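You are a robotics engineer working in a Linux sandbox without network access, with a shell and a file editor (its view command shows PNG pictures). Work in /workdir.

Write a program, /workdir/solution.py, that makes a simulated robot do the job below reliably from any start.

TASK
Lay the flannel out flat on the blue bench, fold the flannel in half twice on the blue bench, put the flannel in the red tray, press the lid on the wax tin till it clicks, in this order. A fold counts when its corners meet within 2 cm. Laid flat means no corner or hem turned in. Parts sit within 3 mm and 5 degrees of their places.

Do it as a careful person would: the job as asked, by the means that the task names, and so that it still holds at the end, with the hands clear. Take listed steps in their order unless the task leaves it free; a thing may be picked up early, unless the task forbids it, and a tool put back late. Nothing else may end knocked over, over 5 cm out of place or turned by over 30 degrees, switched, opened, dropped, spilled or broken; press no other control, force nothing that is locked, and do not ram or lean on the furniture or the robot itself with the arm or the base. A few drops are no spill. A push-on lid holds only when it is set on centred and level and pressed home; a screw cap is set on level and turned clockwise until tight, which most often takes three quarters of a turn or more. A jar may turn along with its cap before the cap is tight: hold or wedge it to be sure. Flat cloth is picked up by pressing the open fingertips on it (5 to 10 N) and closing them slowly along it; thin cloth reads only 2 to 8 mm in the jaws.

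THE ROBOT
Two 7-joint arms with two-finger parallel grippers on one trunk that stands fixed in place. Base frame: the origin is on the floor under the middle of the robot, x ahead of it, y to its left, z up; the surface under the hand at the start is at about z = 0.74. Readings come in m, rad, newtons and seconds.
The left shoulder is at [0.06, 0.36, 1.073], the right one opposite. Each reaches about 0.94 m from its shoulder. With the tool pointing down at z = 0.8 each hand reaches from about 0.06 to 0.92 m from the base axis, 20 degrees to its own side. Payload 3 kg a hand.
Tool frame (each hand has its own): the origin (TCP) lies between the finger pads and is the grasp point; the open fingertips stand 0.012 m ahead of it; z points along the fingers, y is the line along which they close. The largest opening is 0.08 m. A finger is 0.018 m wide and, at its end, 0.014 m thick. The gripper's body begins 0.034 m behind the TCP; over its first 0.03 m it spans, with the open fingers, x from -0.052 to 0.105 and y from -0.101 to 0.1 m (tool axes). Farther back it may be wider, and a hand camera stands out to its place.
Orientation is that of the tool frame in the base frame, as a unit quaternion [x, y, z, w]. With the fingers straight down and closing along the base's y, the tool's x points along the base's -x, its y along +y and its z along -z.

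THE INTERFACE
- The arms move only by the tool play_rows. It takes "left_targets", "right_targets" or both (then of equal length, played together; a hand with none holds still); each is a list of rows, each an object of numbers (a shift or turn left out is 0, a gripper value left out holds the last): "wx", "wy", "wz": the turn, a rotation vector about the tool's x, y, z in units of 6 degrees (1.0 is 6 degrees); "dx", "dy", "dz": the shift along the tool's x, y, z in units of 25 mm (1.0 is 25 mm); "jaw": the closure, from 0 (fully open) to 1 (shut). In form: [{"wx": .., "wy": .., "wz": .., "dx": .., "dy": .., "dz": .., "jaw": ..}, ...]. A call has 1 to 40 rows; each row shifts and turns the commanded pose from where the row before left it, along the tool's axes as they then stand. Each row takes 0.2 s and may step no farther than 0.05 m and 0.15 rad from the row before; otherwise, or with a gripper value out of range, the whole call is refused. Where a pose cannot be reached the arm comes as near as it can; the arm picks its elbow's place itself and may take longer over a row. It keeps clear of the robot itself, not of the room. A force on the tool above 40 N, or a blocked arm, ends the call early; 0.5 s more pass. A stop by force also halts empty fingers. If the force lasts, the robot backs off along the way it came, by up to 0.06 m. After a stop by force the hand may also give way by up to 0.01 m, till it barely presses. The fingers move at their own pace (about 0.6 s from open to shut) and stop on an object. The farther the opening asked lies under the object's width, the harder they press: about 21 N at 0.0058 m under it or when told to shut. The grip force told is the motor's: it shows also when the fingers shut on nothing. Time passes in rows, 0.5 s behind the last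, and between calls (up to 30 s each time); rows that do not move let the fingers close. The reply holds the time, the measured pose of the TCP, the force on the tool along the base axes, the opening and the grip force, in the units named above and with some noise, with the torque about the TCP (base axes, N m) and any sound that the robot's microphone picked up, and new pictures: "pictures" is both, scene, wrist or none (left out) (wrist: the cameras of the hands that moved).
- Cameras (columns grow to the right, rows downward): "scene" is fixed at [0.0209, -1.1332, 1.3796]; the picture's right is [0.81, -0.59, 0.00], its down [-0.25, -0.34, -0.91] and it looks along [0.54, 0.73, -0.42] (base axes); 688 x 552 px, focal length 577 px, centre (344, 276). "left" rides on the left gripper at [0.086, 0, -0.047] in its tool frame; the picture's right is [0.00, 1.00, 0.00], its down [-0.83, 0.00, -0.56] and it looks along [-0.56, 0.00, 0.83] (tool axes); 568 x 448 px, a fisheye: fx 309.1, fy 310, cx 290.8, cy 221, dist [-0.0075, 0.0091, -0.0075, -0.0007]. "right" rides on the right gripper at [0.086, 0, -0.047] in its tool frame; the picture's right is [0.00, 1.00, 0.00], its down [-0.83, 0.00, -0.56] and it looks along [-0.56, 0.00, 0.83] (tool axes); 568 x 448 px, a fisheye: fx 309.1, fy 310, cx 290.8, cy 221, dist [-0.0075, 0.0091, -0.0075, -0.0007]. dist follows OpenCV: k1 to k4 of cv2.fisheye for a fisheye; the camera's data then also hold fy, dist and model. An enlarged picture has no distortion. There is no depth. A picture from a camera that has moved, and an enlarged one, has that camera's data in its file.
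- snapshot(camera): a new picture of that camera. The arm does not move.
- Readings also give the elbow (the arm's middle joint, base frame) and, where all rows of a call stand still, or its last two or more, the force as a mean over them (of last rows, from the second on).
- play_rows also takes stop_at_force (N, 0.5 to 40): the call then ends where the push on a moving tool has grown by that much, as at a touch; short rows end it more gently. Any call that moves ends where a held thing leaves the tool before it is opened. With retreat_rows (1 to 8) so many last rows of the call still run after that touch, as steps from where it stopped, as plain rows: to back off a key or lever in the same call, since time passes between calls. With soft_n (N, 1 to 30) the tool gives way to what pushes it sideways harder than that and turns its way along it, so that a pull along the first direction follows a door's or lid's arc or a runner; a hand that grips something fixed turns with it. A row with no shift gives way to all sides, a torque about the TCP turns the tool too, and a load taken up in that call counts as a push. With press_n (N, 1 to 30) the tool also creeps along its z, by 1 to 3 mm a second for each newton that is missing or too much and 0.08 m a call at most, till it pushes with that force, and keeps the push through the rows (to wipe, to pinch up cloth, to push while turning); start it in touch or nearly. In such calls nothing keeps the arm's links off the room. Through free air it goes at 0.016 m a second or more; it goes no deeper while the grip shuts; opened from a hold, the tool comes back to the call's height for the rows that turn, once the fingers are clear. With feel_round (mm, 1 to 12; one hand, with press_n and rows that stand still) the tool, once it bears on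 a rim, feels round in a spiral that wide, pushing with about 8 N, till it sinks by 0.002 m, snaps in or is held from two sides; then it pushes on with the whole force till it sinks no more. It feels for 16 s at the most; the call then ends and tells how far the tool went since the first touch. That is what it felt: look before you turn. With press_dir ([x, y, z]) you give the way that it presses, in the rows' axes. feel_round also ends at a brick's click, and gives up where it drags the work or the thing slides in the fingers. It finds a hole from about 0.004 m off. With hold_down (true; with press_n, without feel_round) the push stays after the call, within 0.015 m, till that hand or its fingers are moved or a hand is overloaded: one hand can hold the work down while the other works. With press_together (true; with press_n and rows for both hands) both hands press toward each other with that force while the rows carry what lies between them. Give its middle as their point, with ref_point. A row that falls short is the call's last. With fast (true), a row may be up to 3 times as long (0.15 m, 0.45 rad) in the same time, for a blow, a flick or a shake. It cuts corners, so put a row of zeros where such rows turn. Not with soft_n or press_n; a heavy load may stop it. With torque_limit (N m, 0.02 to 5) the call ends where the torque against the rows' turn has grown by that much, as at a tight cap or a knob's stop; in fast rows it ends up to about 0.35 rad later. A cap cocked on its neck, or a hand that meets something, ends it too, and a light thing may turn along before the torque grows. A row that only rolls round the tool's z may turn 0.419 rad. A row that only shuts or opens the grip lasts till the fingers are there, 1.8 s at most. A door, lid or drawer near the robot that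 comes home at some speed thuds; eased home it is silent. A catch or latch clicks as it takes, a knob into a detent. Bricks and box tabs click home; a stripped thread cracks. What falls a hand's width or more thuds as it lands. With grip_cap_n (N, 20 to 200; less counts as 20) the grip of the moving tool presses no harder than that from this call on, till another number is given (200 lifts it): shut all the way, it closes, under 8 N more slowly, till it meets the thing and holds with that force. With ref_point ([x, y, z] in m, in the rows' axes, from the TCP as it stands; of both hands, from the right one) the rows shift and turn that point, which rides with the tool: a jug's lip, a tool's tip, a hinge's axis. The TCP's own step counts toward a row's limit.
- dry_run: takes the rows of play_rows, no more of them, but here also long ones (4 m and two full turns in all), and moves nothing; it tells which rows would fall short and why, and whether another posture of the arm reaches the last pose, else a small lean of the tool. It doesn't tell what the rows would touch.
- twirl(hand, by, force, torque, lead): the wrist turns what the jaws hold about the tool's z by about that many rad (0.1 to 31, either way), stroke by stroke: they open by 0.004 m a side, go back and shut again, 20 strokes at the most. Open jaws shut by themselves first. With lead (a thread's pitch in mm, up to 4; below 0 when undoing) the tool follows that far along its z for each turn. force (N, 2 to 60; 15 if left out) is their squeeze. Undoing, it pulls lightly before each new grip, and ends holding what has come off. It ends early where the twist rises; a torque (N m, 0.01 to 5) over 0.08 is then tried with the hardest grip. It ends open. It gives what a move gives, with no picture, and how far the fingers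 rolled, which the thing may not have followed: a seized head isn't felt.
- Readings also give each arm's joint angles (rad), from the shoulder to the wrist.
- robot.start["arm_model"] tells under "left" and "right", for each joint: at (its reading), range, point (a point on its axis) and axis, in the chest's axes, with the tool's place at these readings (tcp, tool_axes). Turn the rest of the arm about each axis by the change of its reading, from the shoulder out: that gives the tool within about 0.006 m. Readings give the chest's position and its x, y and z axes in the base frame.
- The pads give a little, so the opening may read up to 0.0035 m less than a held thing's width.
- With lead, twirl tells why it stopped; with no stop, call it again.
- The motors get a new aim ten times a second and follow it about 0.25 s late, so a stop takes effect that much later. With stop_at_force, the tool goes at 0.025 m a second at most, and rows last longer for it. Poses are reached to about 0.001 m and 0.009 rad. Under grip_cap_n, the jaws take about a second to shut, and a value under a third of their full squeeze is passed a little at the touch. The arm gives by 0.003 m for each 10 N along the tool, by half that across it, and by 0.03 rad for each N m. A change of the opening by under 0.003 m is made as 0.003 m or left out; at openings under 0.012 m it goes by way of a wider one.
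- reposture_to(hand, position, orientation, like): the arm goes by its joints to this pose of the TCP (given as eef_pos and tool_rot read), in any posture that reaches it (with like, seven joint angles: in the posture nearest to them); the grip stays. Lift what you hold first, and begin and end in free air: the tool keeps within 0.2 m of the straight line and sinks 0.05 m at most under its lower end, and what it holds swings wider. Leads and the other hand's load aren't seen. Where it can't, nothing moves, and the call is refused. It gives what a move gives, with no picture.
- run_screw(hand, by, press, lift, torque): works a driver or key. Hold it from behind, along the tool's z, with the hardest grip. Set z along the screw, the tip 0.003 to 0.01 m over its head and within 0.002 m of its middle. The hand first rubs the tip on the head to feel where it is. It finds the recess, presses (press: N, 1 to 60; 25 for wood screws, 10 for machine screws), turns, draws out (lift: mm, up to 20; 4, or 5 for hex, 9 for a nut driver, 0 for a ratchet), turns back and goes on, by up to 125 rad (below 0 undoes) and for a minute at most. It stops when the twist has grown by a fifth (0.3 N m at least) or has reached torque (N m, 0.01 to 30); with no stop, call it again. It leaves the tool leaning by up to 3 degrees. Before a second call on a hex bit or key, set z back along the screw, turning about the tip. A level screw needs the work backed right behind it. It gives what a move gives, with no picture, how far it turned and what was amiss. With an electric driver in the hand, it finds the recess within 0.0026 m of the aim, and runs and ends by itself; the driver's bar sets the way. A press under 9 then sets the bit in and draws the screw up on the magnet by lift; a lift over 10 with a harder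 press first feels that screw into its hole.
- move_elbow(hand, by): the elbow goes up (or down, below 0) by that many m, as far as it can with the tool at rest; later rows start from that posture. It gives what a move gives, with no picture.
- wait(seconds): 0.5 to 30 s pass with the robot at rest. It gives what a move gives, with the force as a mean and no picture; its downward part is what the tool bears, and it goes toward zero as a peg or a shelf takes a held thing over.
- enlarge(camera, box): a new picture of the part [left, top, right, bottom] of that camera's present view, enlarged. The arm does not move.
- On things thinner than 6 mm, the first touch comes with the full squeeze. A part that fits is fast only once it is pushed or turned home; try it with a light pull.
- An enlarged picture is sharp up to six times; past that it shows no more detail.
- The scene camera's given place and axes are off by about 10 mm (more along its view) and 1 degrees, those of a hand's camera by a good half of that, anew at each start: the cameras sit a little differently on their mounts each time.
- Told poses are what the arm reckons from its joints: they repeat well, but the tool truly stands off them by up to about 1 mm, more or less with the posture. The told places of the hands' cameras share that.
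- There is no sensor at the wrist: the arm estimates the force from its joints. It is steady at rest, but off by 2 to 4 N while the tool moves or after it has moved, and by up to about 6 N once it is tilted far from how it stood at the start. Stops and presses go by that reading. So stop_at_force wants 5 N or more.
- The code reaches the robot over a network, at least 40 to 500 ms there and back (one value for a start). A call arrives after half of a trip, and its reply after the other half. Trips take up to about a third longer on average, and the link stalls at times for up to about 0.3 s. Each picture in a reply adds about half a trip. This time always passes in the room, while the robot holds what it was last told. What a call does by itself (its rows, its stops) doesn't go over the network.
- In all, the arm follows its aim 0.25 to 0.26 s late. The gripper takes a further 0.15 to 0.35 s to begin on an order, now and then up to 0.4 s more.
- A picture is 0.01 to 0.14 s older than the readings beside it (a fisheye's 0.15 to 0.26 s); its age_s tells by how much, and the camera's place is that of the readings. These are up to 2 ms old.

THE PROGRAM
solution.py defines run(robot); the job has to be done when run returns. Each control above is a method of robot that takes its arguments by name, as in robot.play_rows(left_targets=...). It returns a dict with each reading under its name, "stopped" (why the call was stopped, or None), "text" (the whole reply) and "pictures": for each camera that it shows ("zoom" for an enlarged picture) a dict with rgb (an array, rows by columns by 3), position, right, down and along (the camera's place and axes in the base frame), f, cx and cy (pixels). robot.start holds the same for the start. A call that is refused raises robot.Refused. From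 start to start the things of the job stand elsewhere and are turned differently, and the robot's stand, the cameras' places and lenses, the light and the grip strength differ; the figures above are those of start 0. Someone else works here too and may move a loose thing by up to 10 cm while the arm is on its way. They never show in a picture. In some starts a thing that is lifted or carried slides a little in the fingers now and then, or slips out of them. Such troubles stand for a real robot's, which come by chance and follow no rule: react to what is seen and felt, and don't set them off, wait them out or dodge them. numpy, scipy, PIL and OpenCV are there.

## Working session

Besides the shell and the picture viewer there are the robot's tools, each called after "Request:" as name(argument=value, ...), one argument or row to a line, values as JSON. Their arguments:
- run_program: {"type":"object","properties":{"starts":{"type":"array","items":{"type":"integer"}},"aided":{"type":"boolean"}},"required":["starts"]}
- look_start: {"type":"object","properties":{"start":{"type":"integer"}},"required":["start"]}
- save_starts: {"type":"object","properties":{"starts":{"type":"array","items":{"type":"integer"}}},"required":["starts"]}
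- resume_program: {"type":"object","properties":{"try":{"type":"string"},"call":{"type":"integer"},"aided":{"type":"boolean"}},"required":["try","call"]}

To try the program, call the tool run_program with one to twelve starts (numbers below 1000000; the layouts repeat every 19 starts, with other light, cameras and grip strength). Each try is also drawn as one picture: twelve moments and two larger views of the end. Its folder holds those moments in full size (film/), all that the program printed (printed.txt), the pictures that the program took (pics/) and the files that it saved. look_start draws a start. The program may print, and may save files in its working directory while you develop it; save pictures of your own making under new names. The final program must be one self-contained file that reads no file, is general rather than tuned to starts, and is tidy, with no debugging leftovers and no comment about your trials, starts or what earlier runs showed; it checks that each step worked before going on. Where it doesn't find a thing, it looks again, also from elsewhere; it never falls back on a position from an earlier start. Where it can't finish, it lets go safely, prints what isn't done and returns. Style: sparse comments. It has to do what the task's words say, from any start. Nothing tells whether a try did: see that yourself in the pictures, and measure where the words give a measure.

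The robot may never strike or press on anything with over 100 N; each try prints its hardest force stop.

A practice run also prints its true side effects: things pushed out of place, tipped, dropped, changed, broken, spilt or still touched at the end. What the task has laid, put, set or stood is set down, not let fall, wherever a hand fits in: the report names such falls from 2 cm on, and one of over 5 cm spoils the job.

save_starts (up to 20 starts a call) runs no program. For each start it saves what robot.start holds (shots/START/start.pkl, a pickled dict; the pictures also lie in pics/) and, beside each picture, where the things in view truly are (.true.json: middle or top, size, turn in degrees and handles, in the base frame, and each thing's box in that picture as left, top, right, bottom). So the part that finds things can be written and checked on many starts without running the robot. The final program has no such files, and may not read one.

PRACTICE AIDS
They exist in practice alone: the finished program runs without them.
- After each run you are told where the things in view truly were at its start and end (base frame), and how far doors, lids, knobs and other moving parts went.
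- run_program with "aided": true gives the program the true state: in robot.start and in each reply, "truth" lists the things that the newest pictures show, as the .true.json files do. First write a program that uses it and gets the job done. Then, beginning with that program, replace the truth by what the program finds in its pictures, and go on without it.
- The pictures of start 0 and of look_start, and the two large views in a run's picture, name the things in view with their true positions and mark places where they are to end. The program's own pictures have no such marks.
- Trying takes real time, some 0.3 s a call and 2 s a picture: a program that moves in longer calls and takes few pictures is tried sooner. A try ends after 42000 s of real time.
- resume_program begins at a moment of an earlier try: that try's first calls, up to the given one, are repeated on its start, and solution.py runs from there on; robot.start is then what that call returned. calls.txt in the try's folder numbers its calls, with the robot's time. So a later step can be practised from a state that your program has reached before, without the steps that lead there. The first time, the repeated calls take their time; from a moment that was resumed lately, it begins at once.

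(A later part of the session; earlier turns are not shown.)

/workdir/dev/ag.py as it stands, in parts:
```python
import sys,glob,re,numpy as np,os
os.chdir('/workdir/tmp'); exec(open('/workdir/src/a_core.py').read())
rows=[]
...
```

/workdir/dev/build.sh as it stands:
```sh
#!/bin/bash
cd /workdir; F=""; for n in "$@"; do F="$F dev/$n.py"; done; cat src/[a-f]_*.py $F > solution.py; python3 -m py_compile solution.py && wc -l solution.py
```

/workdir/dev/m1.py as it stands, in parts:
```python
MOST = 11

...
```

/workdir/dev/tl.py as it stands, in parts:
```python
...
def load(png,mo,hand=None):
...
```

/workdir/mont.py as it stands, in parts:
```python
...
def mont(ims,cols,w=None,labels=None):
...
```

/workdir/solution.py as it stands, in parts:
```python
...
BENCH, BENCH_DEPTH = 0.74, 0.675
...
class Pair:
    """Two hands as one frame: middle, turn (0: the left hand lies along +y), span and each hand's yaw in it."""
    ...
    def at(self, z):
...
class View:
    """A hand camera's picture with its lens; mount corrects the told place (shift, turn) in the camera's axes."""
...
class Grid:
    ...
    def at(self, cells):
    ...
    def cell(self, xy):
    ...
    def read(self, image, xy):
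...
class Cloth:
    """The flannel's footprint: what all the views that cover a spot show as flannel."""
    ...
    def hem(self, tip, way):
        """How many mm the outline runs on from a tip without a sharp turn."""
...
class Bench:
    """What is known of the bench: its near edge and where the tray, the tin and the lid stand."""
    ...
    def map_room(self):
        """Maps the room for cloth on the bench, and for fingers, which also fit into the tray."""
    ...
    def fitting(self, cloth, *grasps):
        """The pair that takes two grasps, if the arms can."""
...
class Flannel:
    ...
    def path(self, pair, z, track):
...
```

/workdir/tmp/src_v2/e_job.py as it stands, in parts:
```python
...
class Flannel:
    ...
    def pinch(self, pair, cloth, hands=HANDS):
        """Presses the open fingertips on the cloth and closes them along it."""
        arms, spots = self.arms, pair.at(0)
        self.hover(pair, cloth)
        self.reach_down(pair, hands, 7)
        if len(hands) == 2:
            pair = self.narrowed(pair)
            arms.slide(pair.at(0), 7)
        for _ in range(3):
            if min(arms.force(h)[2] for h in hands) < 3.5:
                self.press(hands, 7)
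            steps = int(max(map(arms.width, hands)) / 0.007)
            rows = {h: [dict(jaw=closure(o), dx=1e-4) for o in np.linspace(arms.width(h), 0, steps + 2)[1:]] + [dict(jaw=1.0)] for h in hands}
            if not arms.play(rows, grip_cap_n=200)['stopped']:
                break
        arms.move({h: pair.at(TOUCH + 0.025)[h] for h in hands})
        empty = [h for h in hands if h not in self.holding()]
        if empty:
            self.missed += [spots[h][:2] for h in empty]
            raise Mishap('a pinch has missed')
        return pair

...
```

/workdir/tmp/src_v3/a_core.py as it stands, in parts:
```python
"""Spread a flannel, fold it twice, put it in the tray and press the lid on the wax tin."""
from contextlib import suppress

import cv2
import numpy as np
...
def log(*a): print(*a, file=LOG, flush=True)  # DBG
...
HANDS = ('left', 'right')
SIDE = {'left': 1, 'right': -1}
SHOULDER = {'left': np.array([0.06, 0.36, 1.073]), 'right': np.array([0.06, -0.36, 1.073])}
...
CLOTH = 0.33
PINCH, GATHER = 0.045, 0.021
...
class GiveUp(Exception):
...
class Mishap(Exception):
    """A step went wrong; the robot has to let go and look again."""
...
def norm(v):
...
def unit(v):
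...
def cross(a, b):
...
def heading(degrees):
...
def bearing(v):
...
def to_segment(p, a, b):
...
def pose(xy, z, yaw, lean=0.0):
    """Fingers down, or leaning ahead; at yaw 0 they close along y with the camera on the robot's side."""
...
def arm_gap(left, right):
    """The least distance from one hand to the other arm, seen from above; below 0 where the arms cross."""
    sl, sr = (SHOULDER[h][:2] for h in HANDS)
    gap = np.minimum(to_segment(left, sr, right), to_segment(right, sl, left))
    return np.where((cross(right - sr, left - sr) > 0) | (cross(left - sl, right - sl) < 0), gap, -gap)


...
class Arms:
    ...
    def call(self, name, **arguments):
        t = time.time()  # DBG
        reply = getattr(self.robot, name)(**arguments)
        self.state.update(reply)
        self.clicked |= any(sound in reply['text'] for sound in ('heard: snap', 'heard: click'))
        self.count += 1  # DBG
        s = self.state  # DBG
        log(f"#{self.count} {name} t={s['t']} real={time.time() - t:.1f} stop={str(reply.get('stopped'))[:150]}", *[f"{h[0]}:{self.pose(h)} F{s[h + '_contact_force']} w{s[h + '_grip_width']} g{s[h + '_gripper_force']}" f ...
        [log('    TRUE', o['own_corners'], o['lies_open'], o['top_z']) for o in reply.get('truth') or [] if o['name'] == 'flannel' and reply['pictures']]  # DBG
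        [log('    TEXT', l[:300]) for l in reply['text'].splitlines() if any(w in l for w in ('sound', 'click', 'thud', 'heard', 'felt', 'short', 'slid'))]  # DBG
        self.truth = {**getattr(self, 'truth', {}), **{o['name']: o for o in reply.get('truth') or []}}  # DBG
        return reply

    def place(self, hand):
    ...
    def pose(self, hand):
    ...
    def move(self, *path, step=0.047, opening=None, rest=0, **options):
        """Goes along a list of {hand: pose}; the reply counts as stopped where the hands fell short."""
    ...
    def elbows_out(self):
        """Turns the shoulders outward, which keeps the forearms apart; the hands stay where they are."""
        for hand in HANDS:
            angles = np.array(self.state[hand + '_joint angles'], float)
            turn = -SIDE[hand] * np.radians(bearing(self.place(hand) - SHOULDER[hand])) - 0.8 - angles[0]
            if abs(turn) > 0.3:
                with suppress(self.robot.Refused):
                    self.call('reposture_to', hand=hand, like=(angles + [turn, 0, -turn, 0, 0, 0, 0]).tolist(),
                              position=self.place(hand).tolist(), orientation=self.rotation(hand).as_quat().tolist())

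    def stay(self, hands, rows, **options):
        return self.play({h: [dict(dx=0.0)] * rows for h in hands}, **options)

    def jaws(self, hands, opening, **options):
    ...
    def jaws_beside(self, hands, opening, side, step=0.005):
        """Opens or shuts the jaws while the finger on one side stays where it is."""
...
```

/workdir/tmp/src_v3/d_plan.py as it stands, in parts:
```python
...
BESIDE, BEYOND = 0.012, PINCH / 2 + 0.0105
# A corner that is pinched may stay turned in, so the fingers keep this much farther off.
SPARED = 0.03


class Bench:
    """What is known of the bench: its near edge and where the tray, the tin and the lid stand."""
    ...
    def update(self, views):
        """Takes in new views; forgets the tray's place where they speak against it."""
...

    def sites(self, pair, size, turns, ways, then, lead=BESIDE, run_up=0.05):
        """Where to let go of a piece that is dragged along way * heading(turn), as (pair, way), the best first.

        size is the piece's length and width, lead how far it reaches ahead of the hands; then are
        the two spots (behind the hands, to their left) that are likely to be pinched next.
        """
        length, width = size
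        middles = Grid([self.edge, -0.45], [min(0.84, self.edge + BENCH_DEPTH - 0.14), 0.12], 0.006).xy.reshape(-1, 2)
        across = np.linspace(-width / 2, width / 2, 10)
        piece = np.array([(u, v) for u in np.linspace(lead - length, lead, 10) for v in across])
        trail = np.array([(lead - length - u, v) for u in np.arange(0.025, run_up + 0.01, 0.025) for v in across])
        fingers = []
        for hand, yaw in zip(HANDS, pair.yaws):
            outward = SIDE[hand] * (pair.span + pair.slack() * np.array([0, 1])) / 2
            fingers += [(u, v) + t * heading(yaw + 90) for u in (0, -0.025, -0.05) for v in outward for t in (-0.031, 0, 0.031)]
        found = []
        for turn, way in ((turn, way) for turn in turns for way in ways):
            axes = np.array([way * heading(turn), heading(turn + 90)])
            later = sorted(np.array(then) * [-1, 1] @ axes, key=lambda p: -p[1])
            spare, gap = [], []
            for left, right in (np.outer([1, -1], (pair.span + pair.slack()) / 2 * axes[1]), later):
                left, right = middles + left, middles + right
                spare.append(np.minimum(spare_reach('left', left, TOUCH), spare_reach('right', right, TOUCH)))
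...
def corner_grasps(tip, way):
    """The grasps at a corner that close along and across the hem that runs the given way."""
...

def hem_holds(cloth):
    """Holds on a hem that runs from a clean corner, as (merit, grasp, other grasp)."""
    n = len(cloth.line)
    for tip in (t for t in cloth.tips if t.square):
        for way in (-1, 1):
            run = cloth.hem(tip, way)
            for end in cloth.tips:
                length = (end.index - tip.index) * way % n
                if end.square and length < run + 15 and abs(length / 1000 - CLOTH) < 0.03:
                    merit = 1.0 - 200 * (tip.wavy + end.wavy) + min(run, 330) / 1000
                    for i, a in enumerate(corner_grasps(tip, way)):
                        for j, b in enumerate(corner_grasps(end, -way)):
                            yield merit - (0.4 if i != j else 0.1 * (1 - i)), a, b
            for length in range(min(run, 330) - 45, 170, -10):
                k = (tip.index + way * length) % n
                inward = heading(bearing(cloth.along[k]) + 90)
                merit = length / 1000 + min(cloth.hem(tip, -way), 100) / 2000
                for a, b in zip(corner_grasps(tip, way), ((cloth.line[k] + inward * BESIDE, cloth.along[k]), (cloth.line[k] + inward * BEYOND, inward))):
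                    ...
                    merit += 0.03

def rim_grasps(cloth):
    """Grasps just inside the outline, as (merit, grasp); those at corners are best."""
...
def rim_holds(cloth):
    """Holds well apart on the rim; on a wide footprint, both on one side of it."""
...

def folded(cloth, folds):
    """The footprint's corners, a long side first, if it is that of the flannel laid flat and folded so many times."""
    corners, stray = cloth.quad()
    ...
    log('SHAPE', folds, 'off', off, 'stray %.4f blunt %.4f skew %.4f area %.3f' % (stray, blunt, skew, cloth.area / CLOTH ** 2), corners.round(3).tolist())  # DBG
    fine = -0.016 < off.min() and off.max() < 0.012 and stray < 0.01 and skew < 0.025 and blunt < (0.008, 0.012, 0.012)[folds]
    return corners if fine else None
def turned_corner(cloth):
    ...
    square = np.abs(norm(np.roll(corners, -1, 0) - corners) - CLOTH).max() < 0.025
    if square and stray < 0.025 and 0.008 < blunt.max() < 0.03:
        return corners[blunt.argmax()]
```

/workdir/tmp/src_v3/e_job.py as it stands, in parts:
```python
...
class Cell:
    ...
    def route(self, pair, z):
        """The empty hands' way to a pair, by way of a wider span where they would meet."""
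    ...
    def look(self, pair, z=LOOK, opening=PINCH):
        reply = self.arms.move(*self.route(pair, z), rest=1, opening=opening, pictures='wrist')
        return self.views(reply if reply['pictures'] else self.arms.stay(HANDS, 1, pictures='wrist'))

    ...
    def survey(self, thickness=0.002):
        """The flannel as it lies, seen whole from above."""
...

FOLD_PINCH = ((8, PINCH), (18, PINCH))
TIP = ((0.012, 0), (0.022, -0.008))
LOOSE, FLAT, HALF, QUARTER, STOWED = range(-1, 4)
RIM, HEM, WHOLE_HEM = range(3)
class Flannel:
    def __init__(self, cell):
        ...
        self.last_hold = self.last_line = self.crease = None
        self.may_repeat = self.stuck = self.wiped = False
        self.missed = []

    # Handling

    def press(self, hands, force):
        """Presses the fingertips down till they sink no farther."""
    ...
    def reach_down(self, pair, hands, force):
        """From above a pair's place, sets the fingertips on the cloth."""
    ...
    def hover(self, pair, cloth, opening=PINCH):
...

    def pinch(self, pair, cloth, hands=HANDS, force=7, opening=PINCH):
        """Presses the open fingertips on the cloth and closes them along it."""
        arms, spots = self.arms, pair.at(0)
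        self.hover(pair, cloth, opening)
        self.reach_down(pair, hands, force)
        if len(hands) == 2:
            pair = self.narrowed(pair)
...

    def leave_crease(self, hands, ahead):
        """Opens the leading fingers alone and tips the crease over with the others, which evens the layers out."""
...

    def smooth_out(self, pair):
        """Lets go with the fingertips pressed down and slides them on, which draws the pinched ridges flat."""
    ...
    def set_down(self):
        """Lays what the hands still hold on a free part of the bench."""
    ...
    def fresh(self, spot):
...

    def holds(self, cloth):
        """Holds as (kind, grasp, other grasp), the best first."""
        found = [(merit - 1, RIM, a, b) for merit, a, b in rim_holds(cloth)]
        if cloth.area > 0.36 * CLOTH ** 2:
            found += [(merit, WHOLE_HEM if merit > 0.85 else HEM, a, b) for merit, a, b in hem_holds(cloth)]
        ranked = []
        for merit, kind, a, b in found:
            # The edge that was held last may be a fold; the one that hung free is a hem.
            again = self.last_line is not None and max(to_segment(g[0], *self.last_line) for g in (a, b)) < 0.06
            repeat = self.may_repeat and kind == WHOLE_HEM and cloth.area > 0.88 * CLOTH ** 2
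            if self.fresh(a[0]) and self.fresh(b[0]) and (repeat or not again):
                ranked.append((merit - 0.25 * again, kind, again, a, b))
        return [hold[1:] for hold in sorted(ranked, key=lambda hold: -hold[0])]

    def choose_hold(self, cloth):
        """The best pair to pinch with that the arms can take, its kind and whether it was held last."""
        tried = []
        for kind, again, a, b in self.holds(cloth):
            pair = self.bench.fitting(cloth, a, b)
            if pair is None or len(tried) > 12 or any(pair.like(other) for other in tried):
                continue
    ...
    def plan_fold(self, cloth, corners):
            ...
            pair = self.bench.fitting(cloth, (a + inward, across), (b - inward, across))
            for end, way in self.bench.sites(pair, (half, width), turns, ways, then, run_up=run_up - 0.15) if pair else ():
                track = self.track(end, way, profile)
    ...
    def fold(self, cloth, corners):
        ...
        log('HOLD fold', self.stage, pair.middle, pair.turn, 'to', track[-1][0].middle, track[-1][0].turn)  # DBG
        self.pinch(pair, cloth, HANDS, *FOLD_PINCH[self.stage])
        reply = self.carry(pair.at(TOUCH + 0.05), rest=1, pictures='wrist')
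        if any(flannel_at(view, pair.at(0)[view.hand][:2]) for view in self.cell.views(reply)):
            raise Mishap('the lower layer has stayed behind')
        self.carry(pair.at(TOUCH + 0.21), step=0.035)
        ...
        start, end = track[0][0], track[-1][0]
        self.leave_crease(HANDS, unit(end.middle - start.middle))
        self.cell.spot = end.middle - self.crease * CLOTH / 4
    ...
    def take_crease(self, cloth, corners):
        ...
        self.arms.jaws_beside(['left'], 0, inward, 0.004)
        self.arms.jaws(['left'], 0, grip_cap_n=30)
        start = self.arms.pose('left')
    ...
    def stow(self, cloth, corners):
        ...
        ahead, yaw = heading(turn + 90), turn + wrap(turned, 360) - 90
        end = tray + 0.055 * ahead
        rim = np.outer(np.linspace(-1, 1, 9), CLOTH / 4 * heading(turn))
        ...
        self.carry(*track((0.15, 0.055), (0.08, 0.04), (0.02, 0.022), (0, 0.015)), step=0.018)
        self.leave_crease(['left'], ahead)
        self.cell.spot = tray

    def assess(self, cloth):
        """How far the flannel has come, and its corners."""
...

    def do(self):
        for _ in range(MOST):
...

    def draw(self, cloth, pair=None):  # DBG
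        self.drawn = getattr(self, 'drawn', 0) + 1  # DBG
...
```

```bash
cd /workdir; python3 - <<'EOF'
import re
def sub(f, a, b, n=1):
    s = open('src/' + f).read()
    assert s.count(a) == n, (f, a, s.count(a))
    open('src/' + f, 'w').write(s.replace(a, b))

# core
sub('a_core.py', '''    sl, sr = (SHOULDER[h][:2] for h in HANDS)
    gap = np.minimum(to_segment(left, sr, right), to_segment(right, sl, left))
''', '''    def beside(hand, shoulder, other):
        behind = ((other - hand) * unit(other - shoulder)).sum(-1)
        return to_segment(hand, shoulder, other) - 0.012 * np.clip(behind / 0.04, 0, 1)

    sl, sr = (SHOULDER[h][:2] for h in HANDS)
    gap = np.minimum(beside(left, sr, right), beside(right, sl, left))
''')
sub('a_core.py', '''        reply = getattr(self.robot, name)(**arguments)
        self.state.update(reply)
''', '''        try:
            reply = getattr(self.robot, name)(**arguments)
        except self.robot.Refused as refusal:
            log('REFUSED', name, refusal)  # DBG
            raise Mishap(f'a move was refused ({refusal})') from None
        self.state.update(reply)
''')
sub('a_core.py', 'with suppress(self.robot.Refused):', 'with suppress(Mishap):')
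sub('a_core.py', '''    def stay(self, hands, rows, **options):''', '''    def part(self):
        """Moves the hands away from each other, one at a time, the one that reaches farther first."""
        for hand in sorted(HANDS, key=lambda h: -norm(self.place(h) - SHOULDER[h])):
            outward = heading(bearing(self.place(hand) - SHOULDER[hand]) + 100 * SIDE[hand])
            self.move({hand: self.pose(hand) + np.r_[0.04 * outward, 0.03, 0, 0]})

    def stay(self, hands, rows, **options):''')

# plan
sub('d_plan.py', 'def sites(self, pair, size, turns, ways, then, lead=BESIDE, run_up=0.05):', 'def sites(self, pair, size, turns, ways, then, lead=BESIDE, run_up=0.05, overrun=0.0):')
sub('d_plan.py', '''        the two spots (behind the hands, to their left) that are likely to be pinched next.
''', '''        the two spots (behind the hands, to their left) that are likely to be pinched next, and
        overrun is how far the fingers go on once they have let go.
''')
sub('d_plan.py', 'for u in (0, -0.025, -0.05) for v', 'for u in {overrun, 0, -0.025, -0.05} for v')
s = open('src/d_plan.py').read()
a, b = s.index('def hem_holds'), s.index('def rim_grasps')
s = s[:a] + '''def edge_grasps(cloth, index):
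    """The grasps at a point of the outline that close along and across it."""
    point, along = (a[index % len(a)] for a in (cloth.line, cloth.along))
    inward = heading(bearing(along) + 90)
    return (point + inward * BESIDE, along), (point + inward * BEYOND, inward)


def whole_hem_holds(cloth):
    """Holds at two clean corners with a hem between them, as (merit, grasp, other grasp)."""
    corners = [tip for tip in cloth.tips if tip.square]
    for tip, end, way in product(corners, corners, (-1, 1)):
        run, length = cloth.hem(tip, way), (end.index - tip.index) * way % len(cloth.line)
        if length < run + 15 and abs(length / 1000 - CLOTH) < 0.03:
            merit = 1.0 - 200 * (tip.wavy + end.wavy) + min(run, 330) / 1000
            for (i, a), (j, b) in product(enumerate(corner_grasps(tip, way)), enumerate(corner_grasps(end, -way))):
                yield merit - (0.4 if i != j else 0.1 * (1 - i)), a, b


def hem_holds(cloth):
    """Holds on a straight stretch of the outline that runs from a tip; a clean corner is best."""
    for tip, way in product(cloth.tips, (-1, 1)):
        for length in range(min(cloth.hem(tip, way), 330) - 45, 170, -10):
            stretch = cloth.line[(tip.index + way * np.arange(20, length + 20)) % len(cloth.line)]
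            if tip.square:
                first, merit = corner_grasps(tip, way), min(cloth.hem(tip, -way), 100) / 2000
            elif to_segment(stretch, stretch[0], stretch[-1]).max() < 0.008:
                first, merit = (edge_grasps(cloth, tip.index + way * 55)[0], edge_grasps(cloth, tip.index + way * 40)[1]), -0.08
            else:
                continue
            for a, b, bonus in zip(first, edge_grasps(cloth, tip.index + way * length), (0, 0.03)):
                yield merit + bonus + length / 1000, a, b


''' + s[b:]
s = s.replace('''def folded(cloth, folds):
    """The footprint's corners, a long side first, if it is that of the flannel laid flat and folded so many times."""''',
'''def folded(cloth, folds):
    """The footprint's corners, a long side first, if it is that of the flannel laid flat and folded so many times."""''')
s = s.replace("stray < 0.01 and skew < 0.025 and blunt < (0.008, 0.012, 0.012)[folds]", "stray < 0.0115 and skew < 0.025 and blunt < BLUNT")
s = s.replace("0.008 < blunt.max() < 0.03", "BLUNT < blunt.max() < 0.03")
s = s.replace("SPARED = 0.03\n", "SPARED = 0.03\n# A corner that falls this far short of its place is turned in.\nBLUNT = 0.0135\n")
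open('src/d_plan.py', 'w').write(s)
sub('a_core.py', 'from contextlib import suppress\n', 'from contextlib import suppress\nfrom itertools import product\n')

# job
sub('e_job.py', '''        reply = self.arms.move(*self.route(pair, z), rest=1, opening=opening, pictures='wrist')
        return''', '''        for tries_left in (2, 1, 0):
            reply = self.arms.move(*self.route(pair, z), rest=1, opening=opening, pictures='wrist')
            if not (reply['stopped'] and tries_left):
                break
            self.arms.part()
        return''')
sub('e_job.py', '''FOLD_PINCH = ((8, PINCH), (18, PINCH))
TIP = ((0.012, 0), (0.022, -0.008))
''', '')
sub('e_job.py', '''        self.may_repeat = self.stuck = self.wiped = False
        self.missed = []
''', '''        self.may_repeat = self.stuck = self.wiped = False
        self.doubled = self.crumpled = 0
        self.missed = []
        # It takes a harder press to pinch up both layers of the folded flannel.
        self.fold_force = {FLAT: 8, HALF: 18}
''')
sub('e_job.py', '''    def pinch(self, pair, cloth, hands=HANDS, force=7, opening=PINCH):''', '''    def pinch(self, pair, cloth, hands=HANDS, force=7):''')
sub('e_job.py', '''        self.hover(pair, cloth, opening)
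        self.reach_down(pair, hands, force)
''', '''        self.hover(pair, cloth)
        self.reach_down(pair, hands, force)
        self.pinched = True
''')
sub('e_job.py', "self.may_repeat = self.stuck = self.wiped = False", "self.may_repeat = self.stuck = self.wiped = self.pinched = False")
s = open('src/e_job.py').read()
a, b = s.index('    def leave_crease'), s.index('    def smooth_out')
s = s[:a] + '''    def leave_crease(self, ahead):
        """Opens the leading fingers alone and tips the crease over with the others, which evens the layers out."""
        arms = self.arms
        arms.jaws_beside(HANDS, 0.03, -ahead)
        start = {h: arms.pose(h) for h in HANDS}
        arms.move(*({h: p + np.r_[d * ahead, z, 0, 0] for h, p in start.items()} for d, z in ((0.012, 0), (0.022, -0.008))),
                  step=0.006, stop_at_force=12)
        arms.move({h: arms.pose(h) + [0, 0, 0.06, 0, 0] for h in HANDS})
        self.crease = ahead

''' + s[b:]
a, b = s.index('    def holds'), s.index('    def choose_hold')
s = s[:a] + '''    def holds(self, cloth):
        """Holds as (kind, whether it was held last, grasp, other grasp), the best first."""
        found = [(merit - 1, RIM, a, b) for merit, a, b in rim_holds(cloth)]
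        if cloth.area > 0.25 * CLOTH ** 2:
            found += [(merit, HEM, a, b) for merit, a, b in hem_holds(cloth)]
            found += [(merit, WHOLE_HEM, a, b) for merit, a, b in whole_hem_holds(cloth)]
        ranked = []
        for merit, kind, a, b in found:
            # The edge that was held last may be a fold; hems run from the point that hung lowest.
            away = 0.2
            if self.last_line is not None:
                first, second = self.last_line
                away = max(abs(cross(grasp[0] - first, unit(second - first))) for grasp in (a, b))
            again = away < 0.06
            repeat = self.may_repeat and kind == WHOLE_HEM and cloth.area > 0.88 * CLOTH ** 2
            if self.fresh(a[0]) and self.fresh(b[0]) and (repeat or not again):
                ranked.append((merit - 0.25 * again + 0.4 * away * (kind != WHOLE_HEM), kind, again, a, b))
        return [hold[1:] for hold in sorted(ranked, key=lambda hold: -hold[0])]

''' + s[b:]
open('src/e_job.py', 'w').write(s)
sub('e_job.py', "self.bench.sites(pair, (half, width), turns, ways, then, run_up=run_up - 0.15) if pair else ():", "self.bench.sites(pair, (half, width), turns, ways, then, 0.02, run_up - 0.15, 0.03) if pair else ():")
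sub('e_job.py', '''        self.pinch(pair, cloth, HANDS, *FOLD_PINCH[self.stage])
''', '''        self.pinch(pair, cloth, HANDS, self.fold_force[self.stage])
''')
sub('e_job.py', '''            raise Mishap('the lower layer has stayed behind')''', '''            self.fold_force[self.stage] = min(self.fold_force[self.stage] + 4, 26)
            raise Mishap('the lower layer has stayed behind')''')
sub('e_job.py', "self.leave_crease(HANDS, unit(end.middle - start.middle))", "self.leave_crease(unit(end.middle - start.middle))")
sub('e_job.py', '''        self.leave_crease(['left'], ahead)
''', '''        arms.jaws_beside(['left'], 0.024, -ahead)
        arms.move({'left': arms.pose('left') + np.r_[0.008 * ahead, 0.06, 0, 0]})
''')
sub('e_job.py', "end = tray + 0.055 * ahead", "end = tray + 0.06 * ahead")
sub('e_job.py', "self.arms.jaws(['left'], 0, grip_cap_n=30)", "self.arms.jaws(['left'], 0, grip_cap_n=20)")
s = open('src/e_job.py').read()
a, b = s.index('    def do(self):'), s.index('    def draw(')
s = s[:a] + '''    def take_stock(self, cloth):
        """Sets the stage, and notes when the layers cling together so that they have to be shaken apart."""
        before, small = self.stage, cloth.area < 0.56 * CLOTH ** 2
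        self.stage, corners = self.assess(cloth)
        small &= self.stage == LOOSE
        self.doubled = (self.doubled + (self.last_hold in (HEM, WHOLE_HEM))) * small
        self.crumpled = (self.crumpled + 1) * small
        if self.doubled > 2 or self.crumpled > 7 or small and before > LOOSE and cloth.area < 0.3 * CLOTH ** 2:
            self.stuck, self.doubled, self.crumpled = True, 0, 0
        self.last_hold, self.pinched = None, False
        return corners

    def do(self):
        for _ in range(MOST):
            cloth = self.cell.survey(0.002 * max(1, self.stage + 2))
            corners = self.take_stock(cloth)
            log('STAGE', self.stage, 'call', self.arms.count, 'area %.2f' % (cloth.area / CLOTH ** 2))  # DBG
            if self.stage == STOWED:
                self.draw(cloth)  # DBG
                return
            try:
                self.step(cloth, corners)
            except Mishap as mishap:
                log('MISHAP', mishap)  # DBG
                # The outline does not show whether a failed pinch has shifted the upper layer.
                if self.stage == HALF and self.pinched:
                    self.stage = LOOSE
                self.set_down()
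        cloth = self.cell.survey(); self.draw(cloth); folded(cloth, 0)  # DBG
        raise GiveUp('the flannel would not come right')

''' + s[b:]
open('src/e_job.py', 'w').write(s)
EOF
sed -i 's/^MOST = 11/MOST = 13/' dev/m1.py; cat dev/fk.sh; dev/build.sh m1; python3 -m pyflakes solution.py 2>/dev/null | head; sed -n 1,60p dev/fakebot.py
```

```text
#!/bin/bash
cd /workdir; (python3 dev/fakebot.py 0 1 2 3 4 5 6 7 8 9 & python3 dev/fakebot.py 10 11 12 13 14 15 16 17 18; wait) 2>&1 | sed 's/ room=1//' | cut -c1-${W:-150} | head -${N:-26}
1590 solution.py
"""Kinematic stand-in with drawn pictures, to catch slips in the code before a real try."""
import os,sys,json,glob,pickle,traceback
os.makedirs('/workdir/tmp/fake',exist_ok=True); os.chdir('/workdir/tmp/fake')
exec(compile(open('/workdir/solution.py').read(),'/workdir/solution.py','exec'))
L=pickle.load(open('../layouts.pkl','rb'))
class Fake:
    class Refused(Exception): pass
    def __init__(s,n):
        s.start=pickle.load(open(f'/workdir/shots/{n}/start.pkl','rb')); T=L[n]
        s.cam={h:s.start['pictures'][h] for h in HANDS}
        s.p={h:np.array(s.start[h+'_eef_pos']) for h in HANDS}; s.r={h:Rotation.from_quat(s.start[h+'_tool_rot']) for h in HANDS}
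        s.w=dict.fromkeys(HANDS,0.08); s.t=0; s.edge=T['blue bench']['top'][0]-.3375
        s.tray=np.array(T['red tray']['centre'][:2]); s.tin=np.array(T['wax tin']['centre'][:2]); s.lid=np.array(T['wax tin lid']['centre'][:2]); s.lidz=.752
        s.poly=np.array(T['flannel']['corners'])[:,:2]; c=s.poly.mean(0); s.poly=c+(s.poly-c)*1.15
        s.tex=cv2.GaussianBlur(np.random.rand(1200,1200).astype(np.float32),(0,0),2)*2+0.0
        s.worst=dict(reach=1,gap=1,arm=1,yaw=0,room=1); s.held=None
        s.start['pictures']={h:s.draw(h) for h in HANDS}
    def draw(s,h):
        R=s.r[h]; pic=dict(s.cam[h]); pic.update(position=s.p[h]+R.apply([.086,0,-.047]),right=R.apply([0,1,0]),down=R.apply(unit([-.83,0,-.56])),along=R.apply(unit([-.56,0,.83])))
        v=View(pic,h); px=np.stack(np.meshgrid(np.arange(568),np.arange(448)),-1); d=v.rays(px)
        hit=lambda z:(v.place+d*((z-v.place[2])/np.minimum(d[...,2],-1e-3))[...,None])[...,:2]
        q=hit(.74); m=((q+[0,1.2])/.002).astype(np.float32)
        im=np.array([80,105,140.])*(cv2.remap(s.tex,m[...,0],m[...,1],1,borderMode=cv2.BORDER_REFLECT)[...,None]*.5+.5)
        im[q[...,0]<s.edge-.008]=(40,50,45)
        im[abs(hit(.77)-s.tray).max(-1)<.1225]=(190,60,55)
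        im[norm(hit(.767)-s.tin)<.025]=(200,150,50)
        r=norm(hit(s.lidz)-s.lid); im[r<.028]=(30,50,100); im[abs(r-.019)<.0012]=(200,200,200)
        q=hit(.743); P=s.poly if cross(s.poly,np.roll(s.poly,-1,0)).sum()>0 else s.poly[::-1]
        a=np.clip(np.min([cross(unit(b-a),q-a) for a,b in zip(P,np.roll(P,-1,0))],0)/.0012+.5,0,1)[...,None]
        im=im*(1-a)+a*np.array([200,170,50])
        pic['rgb']=im.clip(0,255).astype(np.uint8); return pic
    def dry_run(s,**k):
        assert all(len(r)<=40 for r in k.values()); return dict(text='every row is in reach')
    def reposture_to(s,**k): raise s.Refused()
    def wait(s,seconds): return s.play_rows(right_targets=[{}])
    def play_rows(s,left_targets=None,right_targets=None,pictures=None,**o):
        rows={h:r for h,r in zip(HANDS,(left_targets,right_targets)) if r}
        n={len(r) for r in rows.values()}; assert len(n)==1 and 1<=max(n)<=40,n
        stopped=None; sound=''
        for k in range(max(n)):
            for h,r in rows.items():
                g=lambda a:r[k].get(a,0); d=np.array([g('dx'),g('dy'),g('dz')])*.025; w=np.radians([g('wx'),g('wy'),g('wz')])*6
                assert norm(d)<=.05 and norm(w)<=(.419 if norm(w[:2])+norm(d)<1e-9 else .15),(d,w)
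                s.p[h]=s.p[h]+s.r[h].apply(d); s.r[h]=s.r[h]*Rotation.from_rotvec(w)
                atlid=norm(s.p[h][:2]-s.lid)<.01
                if 'press_n' in o:
                    s.p[h][2]=.754 if not atlid else .774 if s.held else .780
                    if atlid and o['press_n']>20: sound='heard: snap'
                if 'jaw' in r[k]:
                    s.w[h]=.08*(1-r[k]['jaw'])
                    if s.w[h]<.001 and s.p[h][2]<.768: s.w[h]=.055 if atlid else .003; s.held=h if atlid else None
                    elif s.held==h: s.held=None
                if s.held==h: s.lid=s.p[h][:2].copy(); s.lidz=s.p[h][2]-.003
            ax={h:s.r[h].as_matrix() for h in HANDS}
            P={h:np.r_[s.p[h],wrap(bearing(ax[h][:,1])-90-easy_yaw(h,s.p[h][:2]))+easy_yaw(h,s.p[h][:2])] for h in HANDS}
            now=dict(reach=min(spare_reach(h,s.p[h][:2],s.p[h][2],np.degrees(np.arctan2(ax[h][0,2],-ax[h][2,2]))) for h in HANDS),gap=body_gap(P['left'],P['right']),arm=arm_gap(s.p['left'][:2],s.p['right'][:2]),yaw=-max(abs(P[h][3]-easy_yaw(h,P[h][:2])) for h in HANDS))
            for a,v in now.items():
                if v<s.worst[a]: s.worst[a]=round(float(v),3); s.worst[a+'@']=round(s.t)
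            s.t+=.2
            if o.get('stop_at_force')==6 and len(rows)==2 and norm(s.p['left']-s.p['right'])>s.taut: stopped='force'; break
```

```bash
cd /workdir; python3 - <<'EOF'
s=open('src/e_job.py').read()
s=s.replace('''        before, small = self.stage, cloth.area < 0.56 * CLOTH ** 2
        self.stage, corners = self.assess(cloth)
        small &= self.stage == LOOSE
''','''        self.stage, corners = self.assess(cloth)
        small = self.stage == LOOSE and cloth.area < 0.56 * CLOTH ** 2
''').replace(" or self.crumpled > 7 or small and before > LOOSE and cloth.area < 0.3 * CLOTH ** 2:"," or self.crumpled > 7:")
open('src/e_job.py','w').write(s)
EOF
dev/build.sh m1; cat dev/lib0.py | head -40; ls runs/019_start14/pics | head -20; head -c 600 runs/019_start14/pics/$(ls runs/019_start14/pics | grep json | sed -n 8p); grep -n -E "^LAY|^STAGE|^TAUT" runs/019_start14/log.txt | head
```

```text
1589 solution.py
import time
import numpy as np
import cv2
import pickle
from scipy.optimize import least_squares
from scipy.ndimage import gaussian_filter1d, maximum_filter1d
LOG = open('log.txt', 'a')
def log(*a):
    print(*a, file=LOG, flush=True)
np.set_printoptions(precision=4, suppress=True, linewidth=200)
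from scipy.spatial.transform import Rotation as Rot

HANDS = ('left', 'right')
UP = np.array([0.0, 0.0, 1.0])
DOWN = Rot.from_quat([0, 1, 0, 0])


def unit(v):
    v = np.asarray(v, float)
    return v / (np.linalg.norm(v) + 1e-12)


def frame(z, x):
    z = unit(z)
    x = unit(np.asarray(x, float) - z * np.dot(x, z))
    return Rot.from_matrix(np.c_[x, np.cross(z, x), z])


def down(yaw=0.0, pitch=0.0, roll=0.0):
    return Rot.from_euler('z', yaw, degrees=True) * DOWN * Rot.from_euler('yx', [pitch, roll], degrees=True)


class Bot:
    def __init__(self, robot):
        self.r = robot
        self.s = dict(robot.start)
        self.t0 = time.time()
        self.n = 0

    def call(self, name, **kw):
000_left.json
000_left.png
000_right.json
000_right.png
000_scene.json
000_scene.png
001_left.json
001_left.png
001_right.json
001_right.png
002_left.json
002_left.png
002_right.json
002_right.png
004_left.json
004_left.png
004_right.json
004_right.png
009_left.json
009_left.png
{"position": [0.5503, 0.1243, 1.1272], "right": [1.0, -0.0006, 0.0008], "down": [-0.0009, -0.8272, 0.562], "along": [0.0004, -0.562, -0.8272], "f": 309.1, "cx": 290.8, "cy": 221.0, "fy": 310.0, "dist": [-0.0075, 0.0091, -0.0075, -0.0007], "model": "fisheye", "age_s": 0.213}15:STAGE -1 call 5 area 0.22
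33:TAUT 0.22110009045678838 1.9 was 0.1382086172703892
36:LAY way 1  [ 0.726 -0.12 ] 0 from [ 0.398 -0.12 ]
45:STAGE -1 call 23 area 0.29
60:TAUT 0.2502001798560505 3.6 was 0.1696512953617452
63:LAY way 1  [ 0.726 -0.12 ] 0 from [ 0.398 -0.12 ]
72:STAGE -1 call 39 area 0.36
87:TAUT 0.3563003508277813 3.1500000000000004 was 0.25641614234168486
90:LAY way 1  [ 0.75 -0.15] -8 from [ 0.3738 -0.0971]
99:STAGE -1 call 55 area 0.39
```

```bash
cd /workdir; cat > dev/hold.py <<'EOF'
"""Replays the choice of hold on the surveys of earlier runs."""
import os,sys,json,glob,re,pickle
os.chdir('/workdir/tmp'); exec(compile(open('/workdir/solution.py').read(),'solution.py','exec'))
sys.path.insert(0,'/workdir'); from mont import mont
def views(d,n,mounts):
    for k in range(n,n-4,-1):
        fs=glob.glob(f'{d}/pics/{k:03d}_*t.json')
        if len(fs)==2:
            return [View({**json.load(open(f)),'rgb':cv2.imread(f[:-4]+'png')[...,::-1]},f.split('_')[-1][:-5],mounts[f.split('_')[-1][:-5]]) for f in sorted(fs)]
ims=[];lab=[]
for r in sys.argv[1:]:
  for d in sorted(glob.glob(f'/workdir/runs/{r}')):
    mounts,_,edge,tray,tin,lid=pickle.load(open(d+'/cal.pkl','rb'))
    b=Bench(edge); b.tray,b.tin,b.lid=tray,tin,lid; b.map_room()
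    class C: pass
    c=C(); c.bench=b; c.arms=C(); c.arms.truth={}; c.arms.count=0
    f=Flannel(c)
    for l in open(d+'/log.txt'):
        if l.startswith('LAY'):
            v=[float(x) for x in re.findall(r'-?\d+\.?\d*',l)]; f.last_line=[p[:2] for p in Pair(v[1:3],v[3],0.25,[0,0]).at(0).values()]
        if l.startswith('MISHAP') or 'shake' in l: f.last_line=None
        if l.startswith('STAGE -1'):
            n=int(l.split()[3]); cloth=Cloth(views(d,n,mounts),BENCH+.002)
            pair=kind=None
            for kind,again,a,g in f.holds(cloth):
                pair=b.fitting(cloth,a,g)
                if pair: break
            f.drawn=0; f.draw(cloth,pair); ims.append(cv2.imread('d01_000.png')[40:440,90:500]); lab.append(f"{d.split('start')[1]}@{n} {('rim','hem','whole')[kind] if pair else None}")
cv2.imwrite('/workdir/tmp/m.png',mont(ims,7,280,lab))
EOF
python3 dev/hold.py 019_start14 019_start4 019_start3 019_start11 019_start12
```

```text
Traceback (most recent call last):
  File "/workdir/dev/hold.py", line 23, in <module>
    n=int(l.split()[3]); cloth=Cloth(views(d,n,mounts),BENCH+.002)
                               ~~~~~^^^^^^^^^^^^^^^^^^^^^^^^^^^^^^
  File "solution.py", line 616, in __init__
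TypeError: 'NoneType' object is not iterable
```

View /workdir/tmp/m.png

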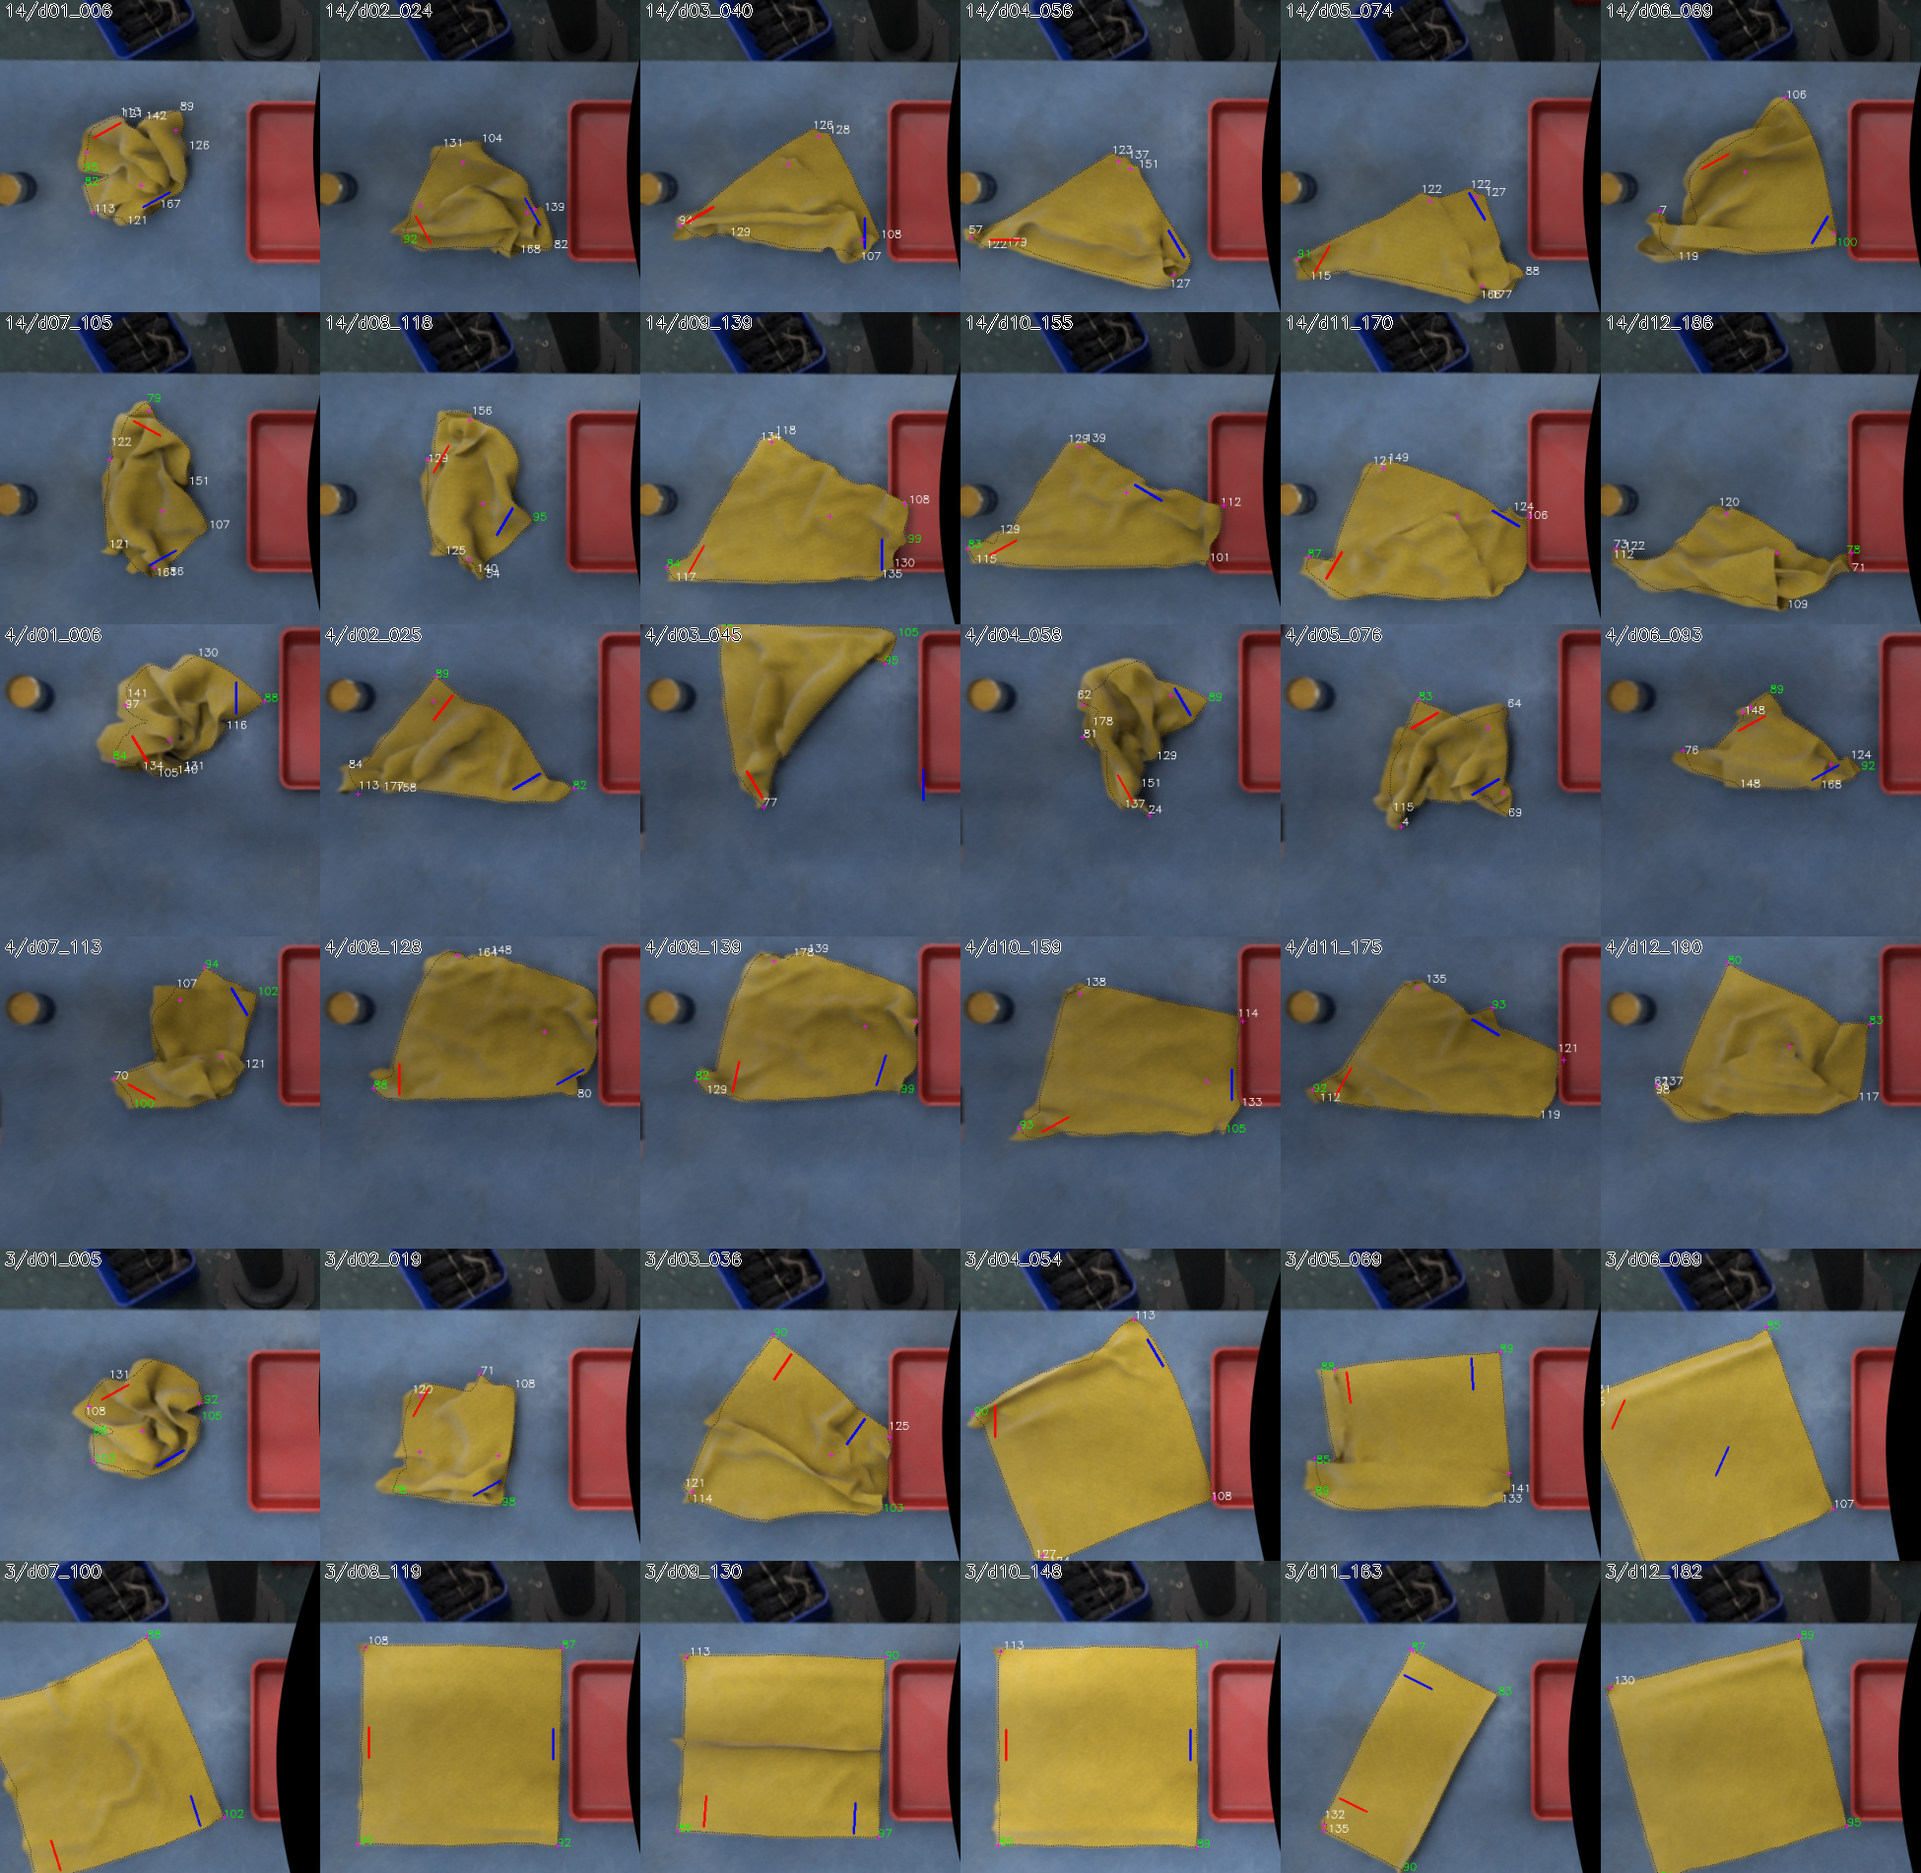

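```bash
cd /workdir; ls runs/019_start14/pics | grep left.png | tr '\n' ' ' | sed 's/_left.png//g'; echo; grep -E "^#" runs/019_start14/log.txt | awk '{ if ($2=="dry") d++; else if ($NF ~ /\]$/ && $2=="play_rows") printf "%s/%d ", $1, d}' ; head -12 runs/019_start14/calls.txt
```

```text
000 001 002 004 009 031 033 053 055 074 076 097 099 115 118 132 136 148 151 172 175 189 193 207 209 226 
#1/0 #2/0 #3/0 #7/1 #23/2 #25/3 #39/4 #41/5 #55/6 #57/7 #73/8 #75/9 #88/10 #90/11 #102/11 #106/13 #116/13 #119/14 #137/15 #140/16 #153/17 #156/18 #169/19 #171/20 #186/21 #188/21 #189/21 #190/21 #191/21 #192/21 #196/21 #198/21 #199/21 #206/21 1 1.6 s play_rows
2 5.1 s play_rows
3 9.5 s play_rows
4 12.3 s reposture_to
5 14.6 s reposture_to
6 14.9 s dry_run
7 17.5 s play_rows
8 18.9 s play_rows
9 20.2 s play_rows
10 21.5 s play_rows
11 22.7 s play_rows
12 25.9 s play_rows
```

```bash
cd /workdir; python3 - <<'EOF'
s=open('dev/hold.py').read()
a,b=s.index('def views'),s.index('ims=[]')
s=s[:a]+'''def views(d,n,mounts):
    calls=[int(l[1:].split()[0]) for l in open(d+'/log.txt') if l.startswith('#') and 'play_rows' in l and l.strip().endswith(']')]
    nums=sorted({int(os.path.basename(f)[:3]) for f in glob.glob(d+'/pics/*t.json')})[1:]
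    k=[p for c,p in zip(calls,nums) if c<=n][-1]
    fs=glob.glob(f'{d}/pics/{k:03d}_*t.json')
    return [View({**json.load(open(f)),'rgb':cv2.imread(f[:-4]+'png')[...,::-1]},f.split('_')[-1][:-5],mounts[f.split('_')[-1][:-5]]) for f in sorted(fs) if 'true' not in f]
'''+s[b:]
open('dev/hold.py','w').write(s)
EOF
ls runs/019_start14/pics | grep -c true; python3 dev/hold.py 019_start14 019_start4 019_start3 019_start11 019_start12
```

```text
0
```

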